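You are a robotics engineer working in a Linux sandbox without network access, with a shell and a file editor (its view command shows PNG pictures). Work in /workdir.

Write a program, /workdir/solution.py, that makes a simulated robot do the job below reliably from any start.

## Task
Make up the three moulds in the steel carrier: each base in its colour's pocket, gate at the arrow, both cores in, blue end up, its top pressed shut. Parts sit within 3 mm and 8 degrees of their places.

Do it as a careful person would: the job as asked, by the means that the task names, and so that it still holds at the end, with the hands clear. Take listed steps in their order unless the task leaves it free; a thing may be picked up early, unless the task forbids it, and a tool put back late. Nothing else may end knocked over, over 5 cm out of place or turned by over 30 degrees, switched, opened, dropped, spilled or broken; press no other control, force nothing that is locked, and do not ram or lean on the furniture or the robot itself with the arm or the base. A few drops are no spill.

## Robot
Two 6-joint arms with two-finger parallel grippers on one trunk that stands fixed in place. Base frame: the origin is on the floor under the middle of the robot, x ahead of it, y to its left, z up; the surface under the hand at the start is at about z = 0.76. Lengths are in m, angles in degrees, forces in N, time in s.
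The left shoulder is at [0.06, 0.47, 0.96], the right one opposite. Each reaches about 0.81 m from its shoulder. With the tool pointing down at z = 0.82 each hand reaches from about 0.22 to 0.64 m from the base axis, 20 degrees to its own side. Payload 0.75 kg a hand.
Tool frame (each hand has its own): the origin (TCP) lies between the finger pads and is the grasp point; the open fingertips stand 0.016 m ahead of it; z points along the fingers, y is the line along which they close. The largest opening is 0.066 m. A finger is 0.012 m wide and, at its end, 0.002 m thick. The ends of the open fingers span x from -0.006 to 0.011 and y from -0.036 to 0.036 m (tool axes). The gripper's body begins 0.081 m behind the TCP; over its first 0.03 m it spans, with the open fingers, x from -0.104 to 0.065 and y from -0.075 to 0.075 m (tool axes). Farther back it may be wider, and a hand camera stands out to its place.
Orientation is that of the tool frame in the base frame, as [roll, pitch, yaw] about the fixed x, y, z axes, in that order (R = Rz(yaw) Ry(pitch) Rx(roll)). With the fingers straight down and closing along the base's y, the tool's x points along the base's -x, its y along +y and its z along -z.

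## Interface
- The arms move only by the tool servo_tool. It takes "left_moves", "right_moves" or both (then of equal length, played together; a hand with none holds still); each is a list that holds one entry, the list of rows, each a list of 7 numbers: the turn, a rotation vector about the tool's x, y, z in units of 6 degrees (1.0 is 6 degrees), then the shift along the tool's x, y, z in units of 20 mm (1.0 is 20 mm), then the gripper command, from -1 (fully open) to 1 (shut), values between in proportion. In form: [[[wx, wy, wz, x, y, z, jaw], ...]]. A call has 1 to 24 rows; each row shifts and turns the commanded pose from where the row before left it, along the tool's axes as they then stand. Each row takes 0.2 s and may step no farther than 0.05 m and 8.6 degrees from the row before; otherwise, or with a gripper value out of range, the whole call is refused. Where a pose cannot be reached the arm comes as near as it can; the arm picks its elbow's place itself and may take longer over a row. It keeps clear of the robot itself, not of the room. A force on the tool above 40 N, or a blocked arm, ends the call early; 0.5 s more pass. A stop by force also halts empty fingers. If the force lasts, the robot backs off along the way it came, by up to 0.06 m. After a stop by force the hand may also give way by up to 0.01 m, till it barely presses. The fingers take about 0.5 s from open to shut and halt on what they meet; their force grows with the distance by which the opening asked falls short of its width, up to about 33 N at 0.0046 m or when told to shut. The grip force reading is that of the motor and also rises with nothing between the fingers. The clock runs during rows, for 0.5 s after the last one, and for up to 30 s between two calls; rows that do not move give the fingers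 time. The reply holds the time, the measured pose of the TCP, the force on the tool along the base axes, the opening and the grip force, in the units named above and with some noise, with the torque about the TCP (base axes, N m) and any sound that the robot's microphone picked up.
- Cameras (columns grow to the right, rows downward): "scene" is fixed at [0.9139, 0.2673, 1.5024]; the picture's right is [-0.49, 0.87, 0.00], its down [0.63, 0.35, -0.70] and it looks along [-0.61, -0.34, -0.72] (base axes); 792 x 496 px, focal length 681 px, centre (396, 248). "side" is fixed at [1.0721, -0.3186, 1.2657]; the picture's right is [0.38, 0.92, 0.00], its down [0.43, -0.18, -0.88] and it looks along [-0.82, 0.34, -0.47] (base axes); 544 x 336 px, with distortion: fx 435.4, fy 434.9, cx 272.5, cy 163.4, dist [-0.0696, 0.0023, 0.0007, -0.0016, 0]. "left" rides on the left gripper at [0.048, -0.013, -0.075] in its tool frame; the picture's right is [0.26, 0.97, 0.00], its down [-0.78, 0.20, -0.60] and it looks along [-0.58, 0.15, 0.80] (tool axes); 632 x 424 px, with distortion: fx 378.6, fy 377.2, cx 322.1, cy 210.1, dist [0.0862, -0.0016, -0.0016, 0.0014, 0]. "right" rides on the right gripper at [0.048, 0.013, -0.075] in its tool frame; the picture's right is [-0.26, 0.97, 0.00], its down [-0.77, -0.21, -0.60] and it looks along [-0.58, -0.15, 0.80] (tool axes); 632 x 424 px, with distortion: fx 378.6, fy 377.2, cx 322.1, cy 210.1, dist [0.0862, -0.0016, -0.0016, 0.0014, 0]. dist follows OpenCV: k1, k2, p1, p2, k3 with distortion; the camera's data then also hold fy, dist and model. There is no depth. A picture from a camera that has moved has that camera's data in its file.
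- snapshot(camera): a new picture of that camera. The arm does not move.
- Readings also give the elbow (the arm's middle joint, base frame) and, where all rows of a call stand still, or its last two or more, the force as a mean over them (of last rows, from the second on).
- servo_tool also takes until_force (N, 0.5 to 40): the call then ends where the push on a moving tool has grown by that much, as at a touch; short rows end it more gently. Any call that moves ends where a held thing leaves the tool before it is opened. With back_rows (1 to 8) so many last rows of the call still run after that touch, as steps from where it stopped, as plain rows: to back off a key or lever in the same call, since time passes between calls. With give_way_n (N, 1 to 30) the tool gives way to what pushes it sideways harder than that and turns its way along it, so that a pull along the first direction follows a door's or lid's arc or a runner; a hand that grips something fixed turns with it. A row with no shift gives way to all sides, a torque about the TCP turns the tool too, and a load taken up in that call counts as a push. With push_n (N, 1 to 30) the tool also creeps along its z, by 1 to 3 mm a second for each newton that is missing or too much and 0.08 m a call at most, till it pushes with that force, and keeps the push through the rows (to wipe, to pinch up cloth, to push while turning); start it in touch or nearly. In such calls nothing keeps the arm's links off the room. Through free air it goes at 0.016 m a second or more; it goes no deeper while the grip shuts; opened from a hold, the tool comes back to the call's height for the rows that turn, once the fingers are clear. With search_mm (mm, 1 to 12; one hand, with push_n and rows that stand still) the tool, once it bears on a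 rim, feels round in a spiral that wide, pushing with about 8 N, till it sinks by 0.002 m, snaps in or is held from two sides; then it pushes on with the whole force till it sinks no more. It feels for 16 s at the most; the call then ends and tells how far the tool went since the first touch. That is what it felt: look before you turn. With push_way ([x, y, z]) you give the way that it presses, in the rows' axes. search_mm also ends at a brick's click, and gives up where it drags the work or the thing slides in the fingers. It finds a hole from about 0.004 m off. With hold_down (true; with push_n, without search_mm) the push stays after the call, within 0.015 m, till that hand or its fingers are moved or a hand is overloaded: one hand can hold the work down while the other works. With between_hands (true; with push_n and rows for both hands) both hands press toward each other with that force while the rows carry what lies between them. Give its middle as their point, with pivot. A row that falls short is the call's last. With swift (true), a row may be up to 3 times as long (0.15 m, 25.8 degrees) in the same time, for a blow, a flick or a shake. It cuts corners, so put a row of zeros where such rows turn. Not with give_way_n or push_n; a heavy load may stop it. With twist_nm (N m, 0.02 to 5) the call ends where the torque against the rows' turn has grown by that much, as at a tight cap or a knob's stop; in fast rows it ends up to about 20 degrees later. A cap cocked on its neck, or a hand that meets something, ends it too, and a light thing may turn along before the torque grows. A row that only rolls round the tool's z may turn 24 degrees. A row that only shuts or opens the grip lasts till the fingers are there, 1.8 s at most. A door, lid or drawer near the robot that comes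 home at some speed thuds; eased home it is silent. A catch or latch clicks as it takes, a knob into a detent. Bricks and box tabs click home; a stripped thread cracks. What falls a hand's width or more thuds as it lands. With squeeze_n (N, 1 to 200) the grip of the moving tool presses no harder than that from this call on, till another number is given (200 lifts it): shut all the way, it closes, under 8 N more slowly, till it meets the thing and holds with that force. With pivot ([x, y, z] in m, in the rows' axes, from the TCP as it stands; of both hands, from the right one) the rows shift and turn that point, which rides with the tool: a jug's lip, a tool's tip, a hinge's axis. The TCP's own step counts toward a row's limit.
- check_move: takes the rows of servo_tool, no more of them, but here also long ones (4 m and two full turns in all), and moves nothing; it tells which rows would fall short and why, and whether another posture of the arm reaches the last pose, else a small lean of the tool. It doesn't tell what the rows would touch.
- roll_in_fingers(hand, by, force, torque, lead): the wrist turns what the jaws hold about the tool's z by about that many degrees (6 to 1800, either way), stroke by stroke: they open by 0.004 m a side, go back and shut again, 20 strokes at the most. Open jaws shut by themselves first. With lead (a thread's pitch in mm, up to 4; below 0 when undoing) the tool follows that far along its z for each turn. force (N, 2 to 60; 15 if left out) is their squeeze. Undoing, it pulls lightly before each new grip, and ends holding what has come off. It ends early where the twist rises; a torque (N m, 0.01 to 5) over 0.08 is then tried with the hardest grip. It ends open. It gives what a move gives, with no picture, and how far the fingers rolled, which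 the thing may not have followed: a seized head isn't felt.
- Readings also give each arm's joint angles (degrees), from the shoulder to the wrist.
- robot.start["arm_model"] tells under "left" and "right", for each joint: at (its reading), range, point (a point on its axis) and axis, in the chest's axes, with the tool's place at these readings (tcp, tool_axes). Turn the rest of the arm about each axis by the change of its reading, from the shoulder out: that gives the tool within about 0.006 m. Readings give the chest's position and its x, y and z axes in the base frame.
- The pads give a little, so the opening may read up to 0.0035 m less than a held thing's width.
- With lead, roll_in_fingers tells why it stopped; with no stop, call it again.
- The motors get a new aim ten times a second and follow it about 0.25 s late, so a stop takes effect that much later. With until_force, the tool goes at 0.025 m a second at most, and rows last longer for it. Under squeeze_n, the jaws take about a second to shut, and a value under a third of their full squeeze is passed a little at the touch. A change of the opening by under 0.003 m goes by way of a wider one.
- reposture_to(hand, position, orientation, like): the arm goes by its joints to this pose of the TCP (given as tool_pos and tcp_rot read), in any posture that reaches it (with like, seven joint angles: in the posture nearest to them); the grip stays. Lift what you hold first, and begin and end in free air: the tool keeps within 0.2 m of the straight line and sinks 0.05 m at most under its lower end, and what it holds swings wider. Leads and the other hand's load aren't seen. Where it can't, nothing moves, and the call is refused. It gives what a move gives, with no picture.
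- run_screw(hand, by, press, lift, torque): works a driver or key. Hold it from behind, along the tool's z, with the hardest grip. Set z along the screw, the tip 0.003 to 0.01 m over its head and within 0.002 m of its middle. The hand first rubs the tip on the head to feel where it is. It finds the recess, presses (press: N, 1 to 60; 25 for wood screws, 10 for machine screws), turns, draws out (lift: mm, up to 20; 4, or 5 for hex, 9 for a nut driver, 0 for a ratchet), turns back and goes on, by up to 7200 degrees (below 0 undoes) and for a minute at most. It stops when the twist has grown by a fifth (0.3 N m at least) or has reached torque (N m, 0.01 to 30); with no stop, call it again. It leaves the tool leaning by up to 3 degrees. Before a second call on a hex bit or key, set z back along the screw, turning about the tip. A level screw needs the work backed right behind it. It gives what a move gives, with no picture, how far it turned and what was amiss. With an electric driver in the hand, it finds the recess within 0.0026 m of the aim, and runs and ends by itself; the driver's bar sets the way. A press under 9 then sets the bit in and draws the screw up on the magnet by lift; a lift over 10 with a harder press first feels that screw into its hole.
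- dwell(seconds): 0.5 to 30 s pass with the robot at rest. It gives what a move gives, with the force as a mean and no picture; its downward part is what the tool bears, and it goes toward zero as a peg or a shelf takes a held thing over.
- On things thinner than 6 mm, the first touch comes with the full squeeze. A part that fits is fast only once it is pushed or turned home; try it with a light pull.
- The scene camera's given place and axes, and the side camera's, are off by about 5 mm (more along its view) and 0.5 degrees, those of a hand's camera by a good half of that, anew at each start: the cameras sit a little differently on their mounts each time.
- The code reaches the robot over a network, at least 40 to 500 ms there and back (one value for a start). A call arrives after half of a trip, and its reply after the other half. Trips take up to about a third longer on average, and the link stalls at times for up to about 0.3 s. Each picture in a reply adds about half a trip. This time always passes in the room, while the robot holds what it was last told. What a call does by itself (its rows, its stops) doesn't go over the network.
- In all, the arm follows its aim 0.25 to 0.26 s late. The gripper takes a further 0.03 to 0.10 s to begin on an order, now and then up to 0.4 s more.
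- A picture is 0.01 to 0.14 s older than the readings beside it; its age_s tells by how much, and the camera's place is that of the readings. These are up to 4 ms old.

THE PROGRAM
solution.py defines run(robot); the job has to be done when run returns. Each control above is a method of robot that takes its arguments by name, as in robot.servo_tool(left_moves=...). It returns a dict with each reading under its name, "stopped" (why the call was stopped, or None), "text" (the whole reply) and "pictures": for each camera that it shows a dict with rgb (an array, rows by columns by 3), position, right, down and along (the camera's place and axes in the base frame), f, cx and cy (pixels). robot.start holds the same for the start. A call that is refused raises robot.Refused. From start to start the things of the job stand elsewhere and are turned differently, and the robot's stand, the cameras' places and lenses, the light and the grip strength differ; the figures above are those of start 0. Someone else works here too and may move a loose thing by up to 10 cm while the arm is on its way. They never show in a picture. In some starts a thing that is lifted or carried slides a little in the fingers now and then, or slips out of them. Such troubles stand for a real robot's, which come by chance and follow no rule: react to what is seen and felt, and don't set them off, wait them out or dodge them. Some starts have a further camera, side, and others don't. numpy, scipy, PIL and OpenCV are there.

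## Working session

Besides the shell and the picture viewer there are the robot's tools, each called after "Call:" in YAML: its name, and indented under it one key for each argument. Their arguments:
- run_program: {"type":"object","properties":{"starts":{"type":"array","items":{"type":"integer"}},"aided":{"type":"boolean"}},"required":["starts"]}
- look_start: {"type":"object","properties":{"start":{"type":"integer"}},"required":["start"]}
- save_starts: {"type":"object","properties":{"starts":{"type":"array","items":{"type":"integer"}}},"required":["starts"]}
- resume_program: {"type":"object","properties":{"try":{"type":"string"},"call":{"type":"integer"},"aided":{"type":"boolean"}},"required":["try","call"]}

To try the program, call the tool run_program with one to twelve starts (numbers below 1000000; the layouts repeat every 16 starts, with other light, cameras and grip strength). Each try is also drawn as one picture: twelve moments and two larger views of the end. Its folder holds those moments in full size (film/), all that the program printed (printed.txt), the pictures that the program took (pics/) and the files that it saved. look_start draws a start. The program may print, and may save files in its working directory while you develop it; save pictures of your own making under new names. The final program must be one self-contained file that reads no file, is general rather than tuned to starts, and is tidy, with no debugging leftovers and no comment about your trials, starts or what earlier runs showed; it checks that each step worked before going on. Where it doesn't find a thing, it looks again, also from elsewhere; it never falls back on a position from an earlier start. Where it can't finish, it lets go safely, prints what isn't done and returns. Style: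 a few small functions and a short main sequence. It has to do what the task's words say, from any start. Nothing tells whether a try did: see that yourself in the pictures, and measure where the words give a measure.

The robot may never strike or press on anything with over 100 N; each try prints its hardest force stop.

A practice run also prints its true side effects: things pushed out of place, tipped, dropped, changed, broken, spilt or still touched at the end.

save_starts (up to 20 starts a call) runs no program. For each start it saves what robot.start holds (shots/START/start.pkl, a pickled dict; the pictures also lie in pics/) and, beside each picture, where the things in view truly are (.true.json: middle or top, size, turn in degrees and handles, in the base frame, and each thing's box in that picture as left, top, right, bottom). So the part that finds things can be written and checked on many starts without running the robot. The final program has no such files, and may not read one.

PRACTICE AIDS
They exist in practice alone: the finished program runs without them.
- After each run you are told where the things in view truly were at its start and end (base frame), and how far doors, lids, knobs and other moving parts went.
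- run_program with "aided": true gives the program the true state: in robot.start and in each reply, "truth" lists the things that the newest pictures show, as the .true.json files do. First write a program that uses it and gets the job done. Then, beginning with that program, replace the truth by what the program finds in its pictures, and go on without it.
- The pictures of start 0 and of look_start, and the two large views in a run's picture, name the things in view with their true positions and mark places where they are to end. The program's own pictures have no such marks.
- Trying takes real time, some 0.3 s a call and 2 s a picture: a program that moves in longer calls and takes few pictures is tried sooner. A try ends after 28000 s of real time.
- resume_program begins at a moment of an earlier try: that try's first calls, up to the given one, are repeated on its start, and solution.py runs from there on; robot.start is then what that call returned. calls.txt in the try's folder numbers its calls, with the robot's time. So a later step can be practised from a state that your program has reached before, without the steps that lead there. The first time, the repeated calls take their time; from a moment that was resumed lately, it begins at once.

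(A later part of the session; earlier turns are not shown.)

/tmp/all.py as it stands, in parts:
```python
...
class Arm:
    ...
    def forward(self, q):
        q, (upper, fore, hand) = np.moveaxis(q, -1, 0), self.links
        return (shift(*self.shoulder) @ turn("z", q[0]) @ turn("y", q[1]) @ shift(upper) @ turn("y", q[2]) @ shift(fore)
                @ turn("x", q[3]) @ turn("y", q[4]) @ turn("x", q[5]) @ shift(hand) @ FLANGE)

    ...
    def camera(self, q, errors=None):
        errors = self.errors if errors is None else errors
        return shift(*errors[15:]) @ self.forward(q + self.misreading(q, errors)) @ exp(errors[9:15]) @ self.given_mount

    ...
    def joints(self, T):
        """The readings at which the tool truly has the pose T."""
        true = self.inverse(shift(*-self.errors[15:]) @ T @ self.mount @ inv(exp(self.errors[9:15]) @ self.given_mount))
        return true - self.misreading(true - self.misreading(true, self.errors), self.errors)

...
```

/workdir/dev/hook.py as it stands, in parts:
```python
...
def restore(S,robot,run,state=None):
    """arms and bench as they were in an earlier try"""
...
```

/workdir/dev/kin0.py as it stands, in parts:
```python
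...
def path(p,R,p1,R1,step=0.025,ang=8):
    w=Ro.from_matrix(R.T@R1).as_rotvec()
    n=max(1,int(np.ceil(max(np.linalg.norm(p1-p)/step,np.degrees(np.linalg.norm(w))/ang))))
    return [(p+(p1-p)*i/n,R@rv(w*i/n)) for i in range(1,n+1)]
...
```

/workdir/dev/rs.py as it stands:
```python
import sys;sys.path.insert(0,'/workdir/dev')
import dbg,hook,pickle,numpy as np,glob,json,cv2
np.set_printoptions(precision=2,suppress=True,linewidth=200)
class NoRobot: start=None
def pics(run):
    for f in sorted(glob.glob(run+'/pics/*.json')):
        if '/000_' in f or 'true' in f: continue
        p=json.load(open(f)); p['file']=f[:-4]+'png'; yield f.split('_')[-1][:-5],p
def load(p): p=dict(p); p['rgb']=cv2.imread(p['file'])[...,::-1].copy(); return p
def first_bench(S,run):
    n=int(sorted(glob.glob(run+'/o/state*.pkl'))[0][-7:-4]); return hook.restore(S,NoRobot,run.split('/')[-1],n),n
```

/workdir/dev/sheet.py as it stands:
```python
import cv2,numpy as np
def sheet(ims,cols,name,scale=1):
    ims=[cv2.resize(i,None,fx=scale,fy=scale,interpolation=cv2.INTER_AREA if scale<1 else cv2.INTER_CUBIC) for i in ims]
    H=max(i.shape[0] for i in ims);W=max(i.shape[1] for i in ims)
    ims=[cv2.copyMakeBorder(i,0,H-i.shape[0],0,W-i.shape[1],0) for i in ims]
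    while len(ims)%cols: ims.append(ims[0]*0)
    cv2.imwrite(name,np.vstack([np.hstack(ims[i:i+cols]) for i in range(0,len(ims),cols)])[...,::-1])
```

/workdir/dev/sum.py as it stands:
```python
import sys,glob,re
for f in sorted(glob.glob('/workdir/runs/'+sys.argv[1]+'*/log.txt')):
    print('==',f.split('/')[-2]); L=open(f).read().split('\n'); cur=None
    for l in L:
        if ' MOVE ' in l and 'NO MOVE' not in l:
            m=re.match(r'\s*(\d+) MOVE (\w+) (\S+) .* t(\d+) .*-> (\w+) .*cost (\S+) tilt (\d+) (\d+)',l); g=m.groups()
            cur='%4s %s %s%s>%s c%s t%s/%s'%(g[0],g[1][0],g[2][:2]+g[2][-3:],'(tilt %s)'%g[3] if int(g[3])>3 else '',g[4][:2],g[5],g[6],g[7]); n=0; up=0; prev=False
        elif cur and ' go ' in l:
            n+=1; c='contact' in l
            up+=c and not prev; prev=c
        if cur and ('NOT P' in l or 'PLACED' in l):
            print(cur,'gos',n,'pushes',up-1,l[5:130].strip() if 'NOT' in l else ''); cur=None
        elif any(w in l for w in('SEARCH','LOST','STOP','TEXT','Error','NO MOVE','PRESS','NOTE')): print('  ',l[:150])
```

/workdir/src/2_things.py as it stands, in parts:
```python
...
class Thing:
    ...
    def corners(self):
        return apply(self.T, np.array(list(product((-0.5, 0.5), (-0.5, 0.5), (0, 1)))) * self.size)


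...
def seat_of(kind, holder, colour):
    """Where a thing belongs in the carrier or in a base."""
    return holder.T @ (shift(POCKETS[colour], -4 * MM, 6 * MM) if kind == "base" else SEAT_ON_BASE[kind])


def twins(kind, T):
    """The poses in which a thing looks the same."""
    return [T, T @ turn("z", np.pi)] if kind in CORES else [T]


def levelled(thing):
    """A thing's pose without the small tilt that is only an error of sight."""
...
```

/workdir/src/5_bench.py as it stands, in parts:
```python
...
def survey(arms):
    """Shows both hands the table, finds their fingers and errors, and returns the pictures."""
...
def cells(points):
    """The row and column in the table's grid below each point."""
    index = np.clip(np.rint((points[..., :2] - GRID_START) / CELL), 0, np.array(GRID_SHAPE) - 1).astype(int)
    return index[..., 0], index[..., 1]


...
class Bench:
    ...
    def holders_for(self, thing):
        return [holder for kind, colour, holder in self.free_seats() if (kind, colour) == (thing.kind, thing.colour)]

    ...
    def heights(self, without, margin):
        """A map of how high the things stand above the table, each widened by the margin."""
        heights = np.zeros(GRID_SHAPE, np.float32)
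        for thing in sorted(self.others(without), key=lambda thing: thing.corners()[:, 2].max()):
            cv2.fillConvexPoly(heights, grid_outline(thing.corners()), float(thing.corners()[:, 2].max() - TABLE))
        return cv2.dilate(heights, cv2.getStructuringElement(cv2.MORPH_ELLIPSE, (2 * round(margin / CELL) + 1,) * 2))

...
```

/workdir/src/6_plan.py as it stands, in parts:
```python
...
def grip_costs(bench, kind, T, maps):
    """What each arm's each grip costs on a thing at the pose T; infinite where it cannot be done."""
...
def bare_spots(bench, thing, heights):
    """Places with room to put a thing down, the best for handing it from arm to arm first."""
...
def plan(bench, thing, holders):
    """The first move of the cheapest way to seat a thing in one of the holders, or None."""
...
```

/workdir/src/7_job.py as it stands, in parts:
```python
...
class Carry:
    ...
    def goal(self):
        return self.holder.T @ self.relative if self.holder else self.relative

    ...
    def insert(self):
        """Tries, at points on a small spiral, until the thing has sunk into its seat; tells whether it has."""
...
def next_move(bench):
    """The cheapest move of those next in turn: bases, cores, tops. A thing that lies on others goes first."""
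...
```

View /workdir/v/z.png

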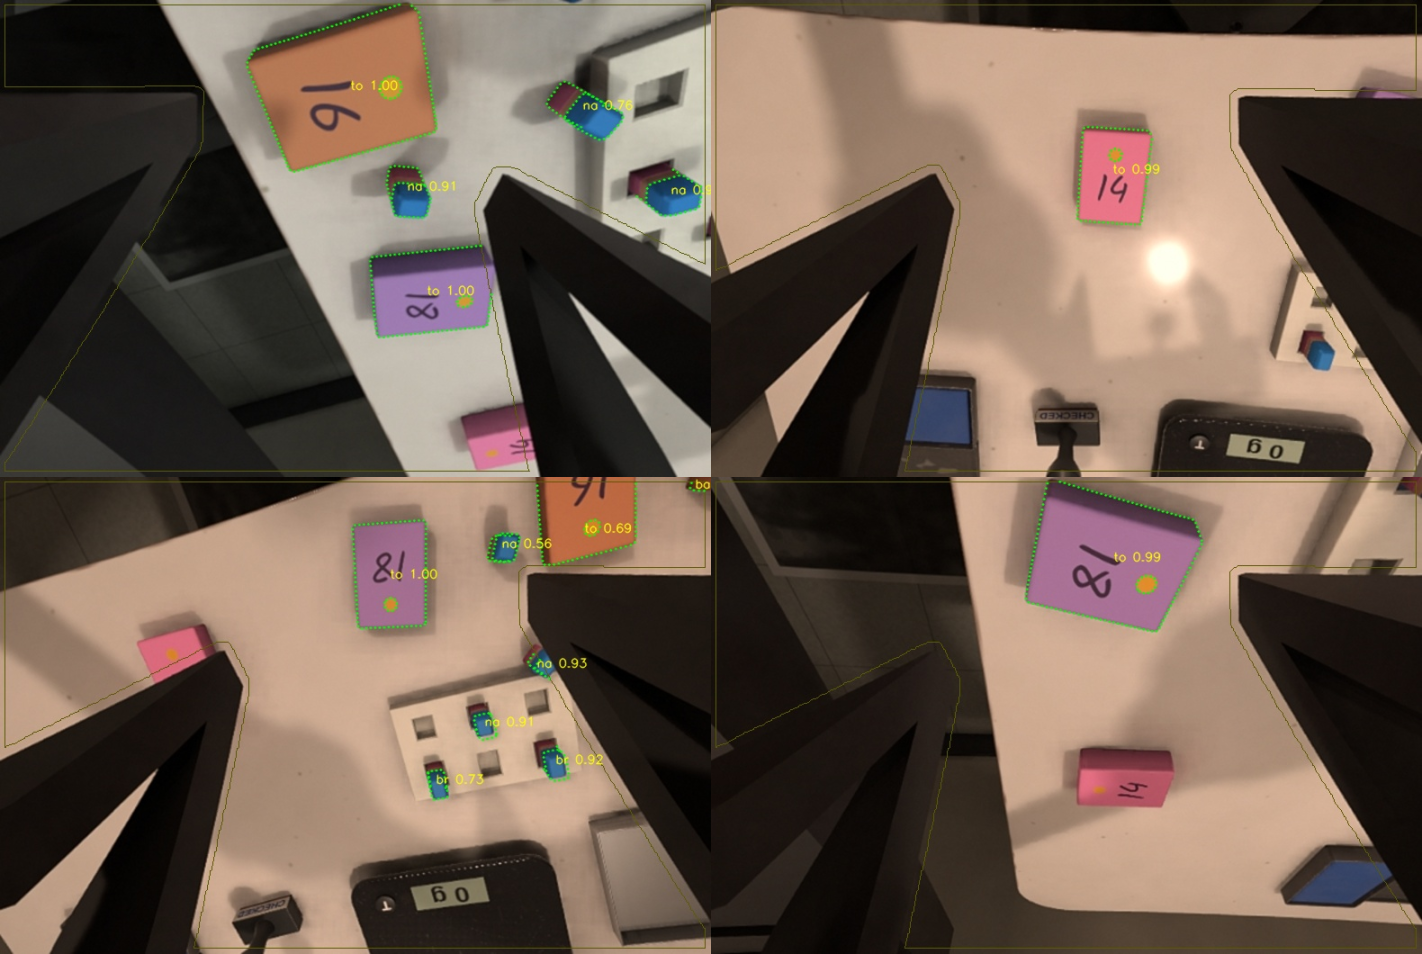

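```bash
cd /workdir; cat > dev/wb.py <<'E'
import sys;sys.path.insert(0,'/workdir/dev')
import pickle,glob,numpy as np
np.set_printoptions(precision=2,suppress=True,linewidth=200)
seen=set()
for f in sorted(glob.glob('runs/*/survey.pkl')):
    s=f.split('start')[1].split('/')[0]
    if s in seen: continue
    seen.add(s)
    d=pickle.load(open(f,'rb')); o=[]
    for h in 'left','right':
        C=[]
        for hh,p in [(h,d['start']['pictures'][h])]+d['pics']:
            if hh!=h: continue
            few=p['rgb'][::3,::3].reshape(-1,3).astype(float); g=few.mean(1)
            w=(few.max(1)<250)&(g>0.55*np.percentile(g,90))
            c=np.median(np.log(few[w]+1)-np.log(few[w]+1).mean(1,keepdims=True),0); C.append(np.r_[c,np.median(g[w]),(few.max(1)>=250).mean()])
        C=np.array(C); o.append('%s start %s med %s dev %.2f L%.0f sat%.2f'%(h[0],C[0,:3],np.median(C[:,:3],0),abs(C[:,:3]-np.median(C[:,:3],0)).max(),np.median(C[:,3]),C[:,4].max()))
    print(s,' | '.join(o))
E
python3 dev/wb.py
python3 - <<'E'
import sys;sys.path.insert(0,'/workdir/dev')
from rs import *
S=dbg.load(); B=hook.restore(S,NoRobot,'013_start29',138); a=B.arms[0]
m=S.next_move(B); t=S.levelled(m.thing)@m.grip; g=m.holder.T@m.goal@m.grip
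t[2,3]=.76+.0944; g[2,3]=.76+.0944; g[1,3]-=.074
q0,q1=a.joints(t),a.joints(g)
for f in np.linspace(0,1,11):
    T=a.forward(q0+(q1-q0)*f); T0=a.camera(q0+(q1-q0)*f)@S.inv(a.mount)
    c=S.replace(m.thing,T=T0@S.inv(m.grip)).corners()
    print(round(f,1),T0[:3,3]*1000-[0,0,760],'lowest',round((c[:,2].min()-.76)*1000,1))
E
```

```text
0 l start [ 0.03 -0.   -0.03] med [ 0.03 -0.   -0.03] dev 0.01 L147 sat0.00 | r start [ 0.01 -0.   -0.  ] med [ 0.01 -0.   -0.  ] dev 0.01 L148 sat0.00
11 l start [ 0.03  0.01 -0.04] med [ 0.03  0.01 -0.04] dev 0.01 L155 sat0.00 | r start [ 0.    0.01 -0.01] med [ 0.    0.01 -0.  ] dev 0.00 L183 sat0.01
3 l start [ 0.01  0.01 -0.02] med [ 0.01  0.01 -0.01] dev 0.00 L144 sat0.01 | r start [ 0.04  0.   -0.04] med [ 0.04  0.   -0.04] dev 0.00 L157 sat0.00
9 l start [ 0.03 -0.   -0.03] med [ 0.03 -0.   -0.03] dev 0.00 L155 sat0.01 | r start [ 0.02 -0.   -0.02] med [ 0.02 -0.   -0.02] dev 0.00 L165 sat0.01
4 l start [0. 0. 0.] med [ 0. -0.  0.] dev 0.01 L161 sat0.02 | r start [ 0.05 -0.   -0.05] med [ 0.05 -0.   -0.05] dev 0.01 L142 sat0.00
17 l start [ 0.04  0.   -0.03] med [ 0.04  0.   -0.04] dev 0.01 L146 sat0.01 | r start [ 0.08 -0.01 -0.07] med [ 0.08 -0.01 -0.07] dev 0.00 L178 sat0.02
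18 l start [ 0.03 -0.   -0.02] med [ 0.03 -0.   -0.02] dev 0.01 L160 sat0.00 | r start [ 0.03  0.   -0.03] med [ 0.03 -0.   -0.02] dev 0.01 L180 sat0.01
19 l start [ 0.03 -0.01 -0.02] med [ 0.03 -0.01 -0.02] dev 0.00 L151 sat0.02 | r start [ 0.04 -0.   -0.04] med [ 0.04 -0.   -0.04] dev 0.00 L162 sat0.00
21 l start [ 0.03  0.   -0.03] med [ 0.03  0.   -0.03] dev 0.01 L143 sat0.01 | r start [ 0.06 -0.01 -0.05] med [ 0.06 -0.01 -0.04] dev 0.00 L140 sat0.00
22 l start [ 0.05 -0.   -0.05] med [ 0.05 -0.   -0.05] dev 0.01 L165 sat0.05 | r start [-0.02  0.    0.02] med [-0.02  0.    0.02] dev 0.01 L151 sat0.00
23 l start [ 0.03  0.   -0.03] med [ 0.03  0.   -0.04] dev 0.00 L150 sat0.01 | r start [ 0.02  0.01 -0.02] med [ 0.02  0.01 -0.02] dev 0.00 L168 sat0.01
24 l start [-0.01 -0.    0.01] med [-0.01 -0.01  0.01] dev 0.01 L186 sat0.02 | r start [-0.01 -0.01  0.02] med [-0.01 -0.01  0.02] dev 0.01 L173 sat0.00
27 l start [ 0.02  0.01 -0.03] med [ 0.02  0.01 -0.03] dev 0.01 L166 sat0.03 | r start [ 0.03  0.02 -0.04] med [ 0.03  0.02 -0.04] dev 0.01 L170 sat0.01
26 l start [ 0.03  0.   -0.03] med [ 0.03  0.   -0.03] dev 0.00 L146 sat0.02 | r start [ 0.05 -0.01 -0.05] med [ 0.05 -0.01 -0.05] dev 0.00 L147 sat0.00
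28 l start [-0.01  0.    0.01] med [-0. -0.  0.] dev 0.01 L150 sat0.01 | r start [-0.01  0.01 -0.  ] med [-0.01  0.01 -0.  ] dev 0.01 L157 sat0.00
29 l start [ 0.06 -0.02 -0.04] med [ 0.06 -0.02 -0.04] dev 0.01 L169 sat0.05 | r start [ 0.02 -0.01 -0.01] med [ 0.02 -0.01 -0.01] dev 0.00 L157 sat0.00
30 l start [ 0.06  0.   -0.06] med [ 0.06  0.   -0.06] dev 0.00 L156 sat0.00 | r start [ 0.06  0.   -0.06] med [ 0.06  0.   -0.06] dev 0.00 L162 sat0.01
31 l start [-0.  0.  0.] med [ 0. -0.  0.] dev 0.01 L157 sat0.01 | r start [ 0.01 -0.01 -0.01] med [ 0.01 -0.01 -0.01] dev 0.00 L161 sat0.01
33 l start [ 0.02 -0.   -0.01] med [ 0.02 -0.01 -0.01] dev 0.00 L148 sat0.01 | r start [ 0.02  0.   -0.02] med [ 0.02  0.   -0.02] dev 0.00 L168 sat0.01
34 l start [ 0.04  0.   -0.04] med [ 0.04  0.   -0.03] dev 0.01 L139 sat0.01 | r start [ 0.02  0.   -0.02] med [ 0.02 -0.   -0.02] dev 0.01 L153 sat0.01
35 l start [ 0.04 -0.01 -0.02] med [ 0.04 -0.01 -0.02] dev 0.01 L180 sat0.05 | r start [-0.   -0.    0.01] med [-0.   -0.01  0.01] dev 0.00 L173 sat0.01
37 l start [ 0.04 -0.   -0.04] med [ 0.04 -0.   -0.04] dev 0.01 L130 sat0.00 | r start [ 0.02  0.   -0.03] med [ 0.02  0.   -0.03] dev 0.01 L158 sat0.01
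39 l start [ 0.05 -0.   -0.04] med [ 0.05 -0.   -0.04] dev 0.00 L173 sat0.01 | r start [ 0.04 -0.01 -0.03] med [ 0.04 -0.01 -0.03] dev 0.01 L197 sat0.04
41 l start [ 0.04 -0.   -0.03] med [ 0.04 -0.   -0.03] dev 0.00 L170 sat0.04 | r start [ 0.01  0.01 -0.02] med [ 0.01  0.01 -0.02] dev 0.00 L187 sat0.03
43 l start [ 0.06 -0.02 -0.04] med [ 0.06 -0.02 -0.04] dev 0.02 L145 sat0.02 | r start [ 0.05 -0.   -0.05] med [ 0.06 -0.01 -0.05] dev 0.01 L176 sat0.03
44 l start [ 0.04  0.01 -0.05] med [ 0.04  0.01 -0.05] dev 0.01 L154 sat0.01 | r start [ 0.18 -0.01 -0.17] med [ 0.18 -0.01 -0.17] dev 0.00 L157 sat0.02
47 l start [ 0.03  0.   -0.03] med [ 0.02  0.   -0.03] dev 0.00 L170 sat0.02 | r start [ 0.06  0.   -0.06] med [ 0.06  0.   -0.06] dev 0.00 L173 sat0.01
49 l start [-0.02 -0.01  0.03] med [-0.02 -0.01  0.03] dev 0.00 L151 sat0.01 | r start [ 0.05 -0.02 -0.03] med [ 0.05 -0.02 -0.03] dev 0.00 L161 sat0.01
50 l start [ 0.01 -0.   -0.  ] med [ 0.01 -0.   -0.  ] dev 0.01 L153 sat0.00 | r start [-0.01  0.    0.  ] med [-0.  0.  0.] dev 0.01 L169 sat0.01
53 l start [ 0.06  0.   -0.06] med [ 0.06  0.   -0.06] dev 0.01 L155 sat0.00 | r start [ 0.05  0.01 -0.06] med [ 0.05  0.   -0.06] dev 0.01 L182 sat0.03
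0.0 [ 313.47 -174.95   94.4 ] lowest 75.5
0.1 [ 337.55 -144.04   82.32] lowest 53.5
0.2 [ 357.11 -112.11   72.54] lowest 35.3
0.3 [372.43 -79.78  65.3 ] lowest 22.8
0.4 [383.9  -47.62  60.8 ] lowest 16.8
0.5 [392.05 -16.06  59.21] lowest 17.1
0.6 [ 397.45   14.54   60.58] lowest 16.6
0.7 [ 400.77   44.01   64.93] lowest 22.7
0.8 [ 402.63   72.28   72.14] lowest 35.3
0.9 [ 403.65   99.44   82.05] lowest 53.4
1.0 [ 404.35  125.69   94.4 ] lowest 75.4
```

```bash
cd /workdir; grep -H STOP runs/01[0-3]*/log.txt | cut -c1-200; grep -H TEXT runs/01[23]*/log.txt | cut -c1-220 | head -30; python3 dev/sum.py 013_start49 | cut -c1-200 | tail -42
```

```text
runs/011_start17/log.txt:1523    STOP stopped in row 5 (right hand): the held thing left the tool; the commanded pose is now the measured one
runs/011_start17/log.txt:1574    STOP stopped in row 20 (left hand): the force on the tool passed its limit at 40 N (the readings are from after the stop); the commanded pose is now the measured one
runs/011_start18/log.txt:1271    STOP stopped in row 8 (left hand): the force on the tool passed its limit at 40 N (the readings are from after the stop); the commanded pose is now the measured one
runs/011_start18/log.txt:1586    STOP stopped in row 13 (left hand): the force on the tool passed its limit at 40 N (the readings are from after the stop); the commanded pose is now the measured one
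runs/011_start19/log.txt:1327    STOP stopped in row 10 (left hand): the force on the tool passed its limit at 40 N (the readings are from after the stop); the commanded pose is now the measured one
runs/011_start19/log.txt:1330    STOP stopped in row 7 (left hand): the force on the tool passed its limit at 40 N (the readings are from after the stop); the commanded pose is now the measured one
runs/011_start19/log.txt:1734    STOP stopped in row 15 (left hand): the force on the tool passed its limit at 45 N (the readings are from after the stop); the commanded pose is now the measured one
runs/011_start19/log.txt:1960    STOP stopped in row 8 (left hand): the force on the tool passed its limit at 40 N (the readings are from after the stop); the commanded pose is now the measured one
runs/011_start21/log.txt:2655    STOP stopped in row 8 (left hand): the force on the tool passed its limit at 46 N (the readings are from after the stop); the commanded pose is now the measured one
runs/011_start22/log.txt:1474    STOP stopped in row 16 (left hand): the force on the tool passed its limit at 40 N (the readings are from after the stop); the commanded pose is now the measured one
runs/011_start22/log.txt:1820    STOP stopped in row 11 (left hand): the force on the tool passed its limit at 40 N (the readings are from after the stop); the commanded pose is now the measured one
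runs/011_start22/log.txt:2118    STOP stopped in row 11 (left hand): the force on the tool passed its limit at 41 N (the readings are from after the stop); the commanded pose is now the measured one
runs/011_start27/log.txt:1136    STOP stopped in row 10 (left hand): the force on the tool passed its limit at 40 N (the readings are from after the stop); the commanded pose is now the measured one
runs/011_start27/log.txt:1140    STOP stopped in row 12 (left hand): the arm was blocked (hand on something outside); the commanded pose is now the measured one
runs/011_start27/log.txt:1434    STOP stopped in row 12 (left hand): the force on the tool passed its limit at 40 N (the readings are from after the stop); the commanded pose is now the measured one
runs/011_start27/log.txt:1436    STOP stopped in row 5 (left hand): the force on the tool passed its limit at 40 N (the readings are from after the stop); the commanded pose is now the measured one
runs/013_start29/log.txt: 823    STOP stopped in row 16 (left hand): the held thing left the tool; the commanded pose is now the measured one
runs/013_start29/log.txt:1013    TEXT right hand out of reach, approached as far as the arm can: row 4 (row 4: the arm would meet the robot's body; short by 0.016 m and 0.0 degrees)
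== 013_start49
     95 SEARCH ['purple'] 0.435 0.348 0.13
 108 l ba/br>st c1.75 t0/0 gos 24 pushes -1 
 157 l ba/pi>st c1.79 t1/0 gos 19 pushes -1 
 194 l ba/pu>st c2.13 t5/5 gos 23 pushes -1 
 244 l na/bl>br c1.33 t0/0 gos 25 pushes -1 
 301 l br/bl>pu c1.69 t15/15 gos 20 pushes -1 
 342 r na/bl>sp c2.10 t0/0 gos 15 pushes -1 
 381 l na/bl>pi c1.24 t5/5 gos 24 pushes -1 
 437 r na/bl>sp c2.24 t0/0 gos 16 pushes -1 
 481 r na/bl>sp c2.48 t15/15 gos 14 pushes -1 
 519 l na/bl>pu c1.31 t0/0 gos 29 pushes -1 
 587 r br/bl>sp c2.34 t5/5 gos 15 pushes -1 
 638 r br/bl>sp c3.54 t25/25 gos 15 pushes -1 
 671 l br/bl>br c1.54 t10/10 gos 35 pushes -1 
 734 r br/bl>sp c9.78 t0/0 gos 17 pushes -1 
 771 l to/br>br c1.31 t0/0 gos 25 pushes -1 
 833 r br/bl>sp c2.46 t0/0 gos 14 pushes -1 
 876 l br/bl>pi c1.42 t5/5 gos 21 pushes -1 
 938 l to/pu>pu c1.74 t0/0 gos 35 pushes -1 
   1006 NO MOVE
   1023   PRESS brown True  0.97 [ 0.1 -0.   0.2 -0.   0.1  0.1] TRUE tilt 0 yaw -89.0 z 42 rel [ 0.  0.] est [ 0.1 -0. ] z 42.1
   1043   PRESS purple True  0.79 [ 0.  -0.   0.3 -0.1  0.2  0.3] TRUE tilt 0 yaw -88.0 z 42 rel [ 0.  0.] est [ 0.2  0.1] z 42.9
   1043 NO MOVE
   1043 NO MOVE
   1043 NO MOVE
   1043 NO MOVE
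```

```bash
cd /workdir; grep -n "MOVE" runs/013_start49/log.txt | cut -c1-200; ls runs/013_start49/o/state*; cat > dev/pm.py <<'E'
import sys;sys.path.insert(0,'/workdir/dev')
from rs import *
from sheet import sheet
S=dbg.load(); ims=[]
for n in sys.argv[2:]:
    B=hook.restore(S,NoRobot,sys.argv[1],int(n))
    im=np.dstack([B.bare*200,B.bare*200,B.heights(None,0.002)*4500]).astype(np.uint8); im[...,1]//=(2-B.table)
    for t in B.things:
        if not t.holder and t.kind!='carrier' and B.holders_for(t):
            h=B.heights(t,.002); maps=h,B.heights(t,.006),np.where(B.bare,0,.025); sp=S.bare_spots(B,t,h)
            st=S.grip_costs(B,t.kind,S.levelled(t),maps).reshape(2,-1).min(1)
            en=[S.grip_costs(B,t.kind,T,maps).reshape(2,-1).min(1) for hh in B.holders_for(t) for T in S.twins(t.kind,S.seat_of(t.kind,hh,t.colour))]
            m=S.plan(B,t,B.holders_for(t))
            print(n,t.kind,t.colour,t.middle*1000,'start',st,'seat',np.min(en,0),'spots',len(sp),m and round(m.cost,2))
            for x,y,_ in sp: r,c=S.cells(np.array([x,y])); cv2.circle(im,(int(c),int(r)),2,(255,0,0),-1)
    ims.append(im[::-1,::-1][40:320,50:550])
sheet(ims,2 if len(ims)>1 else 1,'v/z.png',1.4)
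E
```

```text
62: 108 MOVE left base/br [ 321.6  111.4   13. ] y-94 t0 s0.95 -> steel [ 437.6  195.5] cost 1.75 tilt 0 0 w46 q [-35. -43.  78.  -2.  55. -43.] cpu 0.1
110: 157 MOVE left base/pi [ 329.7  181.6   12.9] y-90 t1 s0.90 -> steel [ 435.3  269.2] cost 1.79 tilt 1 0 w46 q [-27. -49.  89.  -2.  49. -36.] cpu 0.0
156: 194 MOVE left base/pu [ 439.   365.8   12.7] y55 t0 s0.94 -> steel [ 438.1  121.5] cost 2.13 tilt 5 5 w46 q [-41. -33.  60.  -6.  67. 133.] cpu 0.0
209: 244 MOVE left narrow/bl [292.2 -36.6  15.5] y85 t0 s0.88 -> brown [ 423.3  193.9] cost 1.33 tilt 0 0 w12 q [-36. -46.  80.  -2.  56. -44.] cpu 5.0
261: 301 MOVE left broad/bl [ 502.8   26.3   15.7] y43 t0 s0.89 -> purple [ 443.9  121.8] cost 1.69 tilt 15 15 w12 q [-46. -42.  73.  13.  49. -62.] cpu 3.1
302: 342 MOVE right narrow/bl [ 454.4 -184.4   15.6] y119 t0 s0.90 -> spot [354. -40.] cost 2.10 tilt 0 0 w12 q [ 56. -35.  61.   0.  62. -90.] cpu 2.4
335: 381 MOVE left narrow/bl [354.5 -38.7  15. ] y-120 t0 s0.82 -> pink [ 420.1  268.4] cost 1.24 tilt 5 5 w15 q [-31. -52.  90.   4.  54.  47.] cpu 1.3
380: 437 MOVE right narrow/bl [432.5 -64.7  22.3] y90 t0 s0.80 sunk -> spot [372.  -6.] cost 2.24 tilt 0 0 w12 q [ 56. -26.  45.   0.  70. -90.] cpu 2.5
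420: 481 MOVE right narrow/bl [434.4 -64.1  22.3] y91 t0 s0.68 -> spot [ 328.   96.] cost 2.48 tilt 15 15 w12 q [ 65. -22.  38.  -1.  58.  10.] cpu 1.3
452: 519 MOVE left narrow/bl [ 327.8   95.    15.8] y150 t0 s0.81 -> purple [ 423.7  122.4] cost 1.31 tilt 0 0 w12 q [-43. -40.  68.  -2.  61. 129.] cpu 1.7
511: 587 MOVE right broad/bl [473.6 -64.6  20.9] y89 t0 s0.85 sunk -> spot [374. -28.] cost 2.34 tilt 5 5 w12 q [ 57. -30.  54.  -5.  65. -87.] cpu 1.9
544: 638 MOVE right broad/bl [ 457.8 -148.8   16.3] y-1 t0 s0.83 -> spot [ 494.   36.] cost 3.54 tilt 25 25 w18 q [ 48. -19.  34.   7.  49. -11.] cpu 0.7
577: 671 MOVE left broad/bl [ 496.9   39.3   16.8] y59 t0 s0.85 -> brown [ 443.3  194.7] cost 1.54 tilt 10 10 w12 q [-38. -48.  84.   7.  46. -51.] cpu 0.4
642: 734 MOVE right broad/bl [ 514.8 -170.2   17.6] y24 t0 s0.87 -> spot [ 474. -152.] cost 9.78 tilt 0 0 w12 q [ 37. -34.  61.   0.  62. 101.] cpu 0.3
683: 771 MOVE left top/br [ 315.2   41.3   10.2] y79 t0 s0.99 -> brown [ 437.1  195.5] cost 1.31 tilt 0 0 w46 q [-35. -45.  77.  -2.  58. -43.] cpu 0.2
732: 833 MOVE right broad/bl [ 515.8 -169.    17.1] y23 t0 s0.81 -> spot [334. -48.] cost 2.46 tilt 0 0 w12 q [ 57. -38.  68.   0.  59. -89.] cpu 1.1
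764: 876 MOVE left broad/bl [334.5 -47.8  14.9] y-120 t0 s0.77 -> pink [ 440.8  269.8] cost 1.42 tilt 5 5 w12 q [-26. -48.  83.  -5.  59. -33.] cpu 0.0
806: 938 MOVE left top/pu [ 425.2   44.2    9.8] y-90 t0 s0.96 -> purple [ 438.5  122.1] cost 1.74 tilt 0 0 w46 q [-42. -38.  64.  -2.  64. 130.] cpu 0.1
886:1006 NO MOVE
912:1043 NO MOVE
913:1043 NO MOVE
914:1043 NO MOVE
915:1043 NO MOVE
runs/013_start49/o/state021.pkl
runs/013_start49/o/state029.pkl
runs/013_start49/o/state038.pkl
runs/013_start49/o/state048.pkl
runs/013_start49/o/state057.pkl
runs/013_start49/o/state064.pkl
runs/013_start49/o/state070.pkl
runs/013_start49/o/state077.pkl
runs/013_start49/o/state085.pkl
runs/013_start49/o/state091.pkl
runs/013_start49/o/state101.pkl
runs/013_start49/o/state107.pkl
runs/013_start49/o/state113.pkl
runs/013_start49/o/state123.pkl
runs/013_start49/o/state131.pkl
runs/013_start49/o/state139.pkl
runs/013_start49/o/state145.pkl
runs/013_start49/o/state152.pkl
runs/013_start49/o/state167.pkl
runs/013_start49/o/state171.pkl
```

```bash
cd /workdir; python3 dev/pm.py 013_start49 77 101 113 167
```

```text
77 narrow blue [432.53 -64.68 782.33] start [ 0.51  0.02] seat [  0.  inf] spots 12 2.24
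77 broad blue [473.61 -65.03 781.42] start [ 1.15  0.05] seat [  0.  inf] spots 12 2.27
77 broad blue [ 514.89 -170.58  777.57] start [  inf  0.27] seat [  0.  inf] spots 12 2.53
101 top purple [ 425.73   43.54  770.85] start [ 0.68  1.13] seat [  0.  inf] spots 0 1.74
101 broad blue [473.64 -64.55 780.87] start [ 1.15  0.05] seat [  0.  inf] spots 8 2.34
101 broad blue [ 514.89 -170.58  777.57] start [  inf  0.27] seat [  0.  inf] spots 8 2.6
113 top purple [ 425.1    43.49  770.09] start [ 0.68  1.13] seat [  0.  inf] spots 0 1.74
113 broad blue [ 514.82 -170.25  777.6 ] start [  inf  0.27] seat [  0.  inf] spots 3 9.74
113 broad blue [ 496.9    39.34  776.79] start [ 0.45  0.83] seat [  0.  inf] spots 3 1.54
167 top pink [ 387.85 -194.23  769.97] start [ inf  0.3] seat [ 0.02   inf] spots 0 None
```

View /workdir/v/z.png

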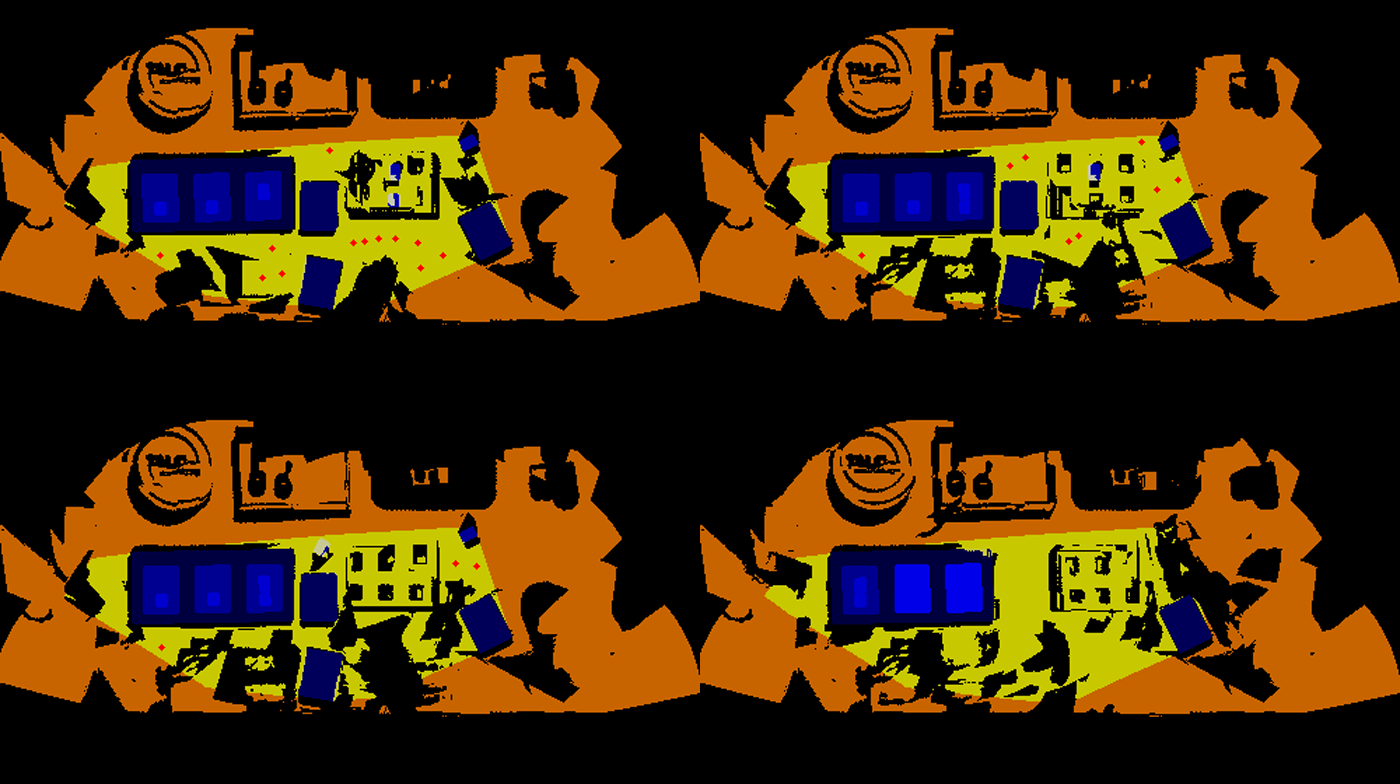

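```bash
cd /workdir; python3 - <<'E'
import sys;sys.path.insert(0,'dev')
from rs import *
from sheet import sheet
P=list(pics('runs/013_start49')); print(len(P),len(glob.glob('runs/013_start49/o/look*')))
for k in (30,100): print(P[k-1][1]['position'],pickle.load(open('runs/013_start49/o/look%03d.pkl'%k,'rb'))['pic']['position'])
ims=[load(P[k-1][1])['rgb'] for k in (66,68,69,88,105,106,134,136,140)]
sheet(ims,3,'v/z.png',0.75)
print(json.load(open('shots/1/pics/000_scene.true.json'))['things'])
E
```

```text
171 171
[0.2582, 0.1597, 0.9265] [ 0.26  0.16  0.93]
[0.4678, 0.1422, 0.886] [ 0.47  0.14  0.89]
[{'name': 'steel mould carrier', 'centre': [0.443, 0.195, 0.767], 'size': [0.226, 0.098, 0.014], 'yaw': -89.0, 'tilt': 0, 'foot_top_z': [0.76, 0.774], 'box': [471, 175, 564, 293]}, {'name': 'pink mould base', 'centre': [0.332, 0.181, 0.774], 'size': [0.046, 0.064, 0.029], 'yaw': -90.0, 'tilt': 0, 'foot_top_z': [0.76, 0.789], 'box': [437, 193, 480, 231]}, {'name': 'broad blue-tipped core', 'centre': [0.505, 0.026, 0.776], 'size': [0.012, 0.018, 0.032], 'yaw': -139.0, 'tilt': 0, 'foot_top_z': [0.76, 0.792], 'box': [516, 311, 530, 329]}, {'name': 'narrow blue-tipped core', 'centre': [0.294, -0.037, 0.776], 'size': [0.012, 0.015, 0.032], 'yaw': 83.0, 'tilt': 0, 'foot_top_z': [0.76, 0.792], 'box': [380, 293, 391, 309]}, {'name': 'brown mould base', 'centre': [0.324, 0.11, 0.774], 'size': [0.046, 0.064, 0.029], 'yaw': -94.0, 'tilt': 0, 'foot_top_z': [0.76, 0.789], 'box': [416, 220, 461, 261]}, {'name': 'broad blue-tipped core', 'centre': [0.476, -0.065, 0.781], 'size': [0.012, 0.018, 0.032], 'yaw': -90.0, 'tilt': 0, 'foot_top_z': [0.765, 0.797], 'box': [478, 352, 494, 369]}, {'name': 'narrow blue-tipped core', 'centre': [0.436, -0.065, 0.781], 'size': [0.012, 0.015, 0.032], 'yaw':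 -90.0, 'tilt': 0, 'foot_top_z': [0.765, 0.797], 'box': [455, 342, 468, 358]}, {'name': 'purple mould base', 'centre': [0.441, 0.365, 0.774], 'size': [0.046, 0.064, 0.029], 'yaw': 55.0, 'tilt': 0, 'foot_top_z': [0.76, 0.789], 'box': [527, 143, 569, 181]}, {'name': 'broad blue-tipped core', 'centre': [0.519, -0.171, 0.776], 'size': [0.012, 0.018, 0.032], 'yaw': 24.0, 'tilt': 0, 'foot_top_z': [0.76, 0.792], 'box': [482, 430, 494, 448]}, {'name': 'narrow blue-tipped core', 'centre': [0.457, -0.185, 0.776], 'size': [0.012, 0.015, 0.032], 'yaw': 120.0, 'tilt': 0, 'foot_top_z': [0.76, 0.792], 'box': [437, 422, 449, 436]}, {'name': 'pink mould top', 'centre': [0.391, -0.195, 0.77], 'size': [0.046, 0.064, 0.02], 'yaw': 117.0, 'tilt': 0, 'foot_top_z': [0.76, 0.78], 'box': [375, 398, 421, 435]}, {'name': 'brown mould top', 'centre': [0.318, 0.041, 0.77], 'size': [0.046, 0.064, 0.02], 'yaw': 80.0, 'tilt': 0, 'foot_top_z': [0.76, 0.78], 'box': [396, 249, 442, 292]}, {'name': 'purple mould top', 'centre': [0.428, 0.043, 0.77], 'size': [0.046, 0.064, 0.02], 'yaw': -90.0, 'tilt': 0, 'foot_top_z': [0.76, 0.78], 'box': [457, 274, 504, 315]}, {'name': 'core stand', 'centre': [0.456, -0.065, 0.767], 'size': [0.124, 0.08, 0.014], 'yaw': -90.0, 'tilt': 0, 'foot_top_z': [0.76, 0.774], 'box': [433, 314, 511, 407]}, {'name': 'wax ring', 'centre': [0.596, 0.131, 0.767], 'size': [0.023, 0.041, 0.011], 'yaw': -82.0, 'tilt': 4, 'foot_top_z': [0.76, 0.774], 'box': [581, 283, 608, 297]}, {'name': 'wax ring', 'centre': [0.591, 0.09, 0.767], 'size': [0.023, 0.041, 0.011], 'yaw': -104.0, 'tilt': 4, 'foot_top_z': [0.76, 0.774], 'box': [572, 300, 598, 320]}]
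```

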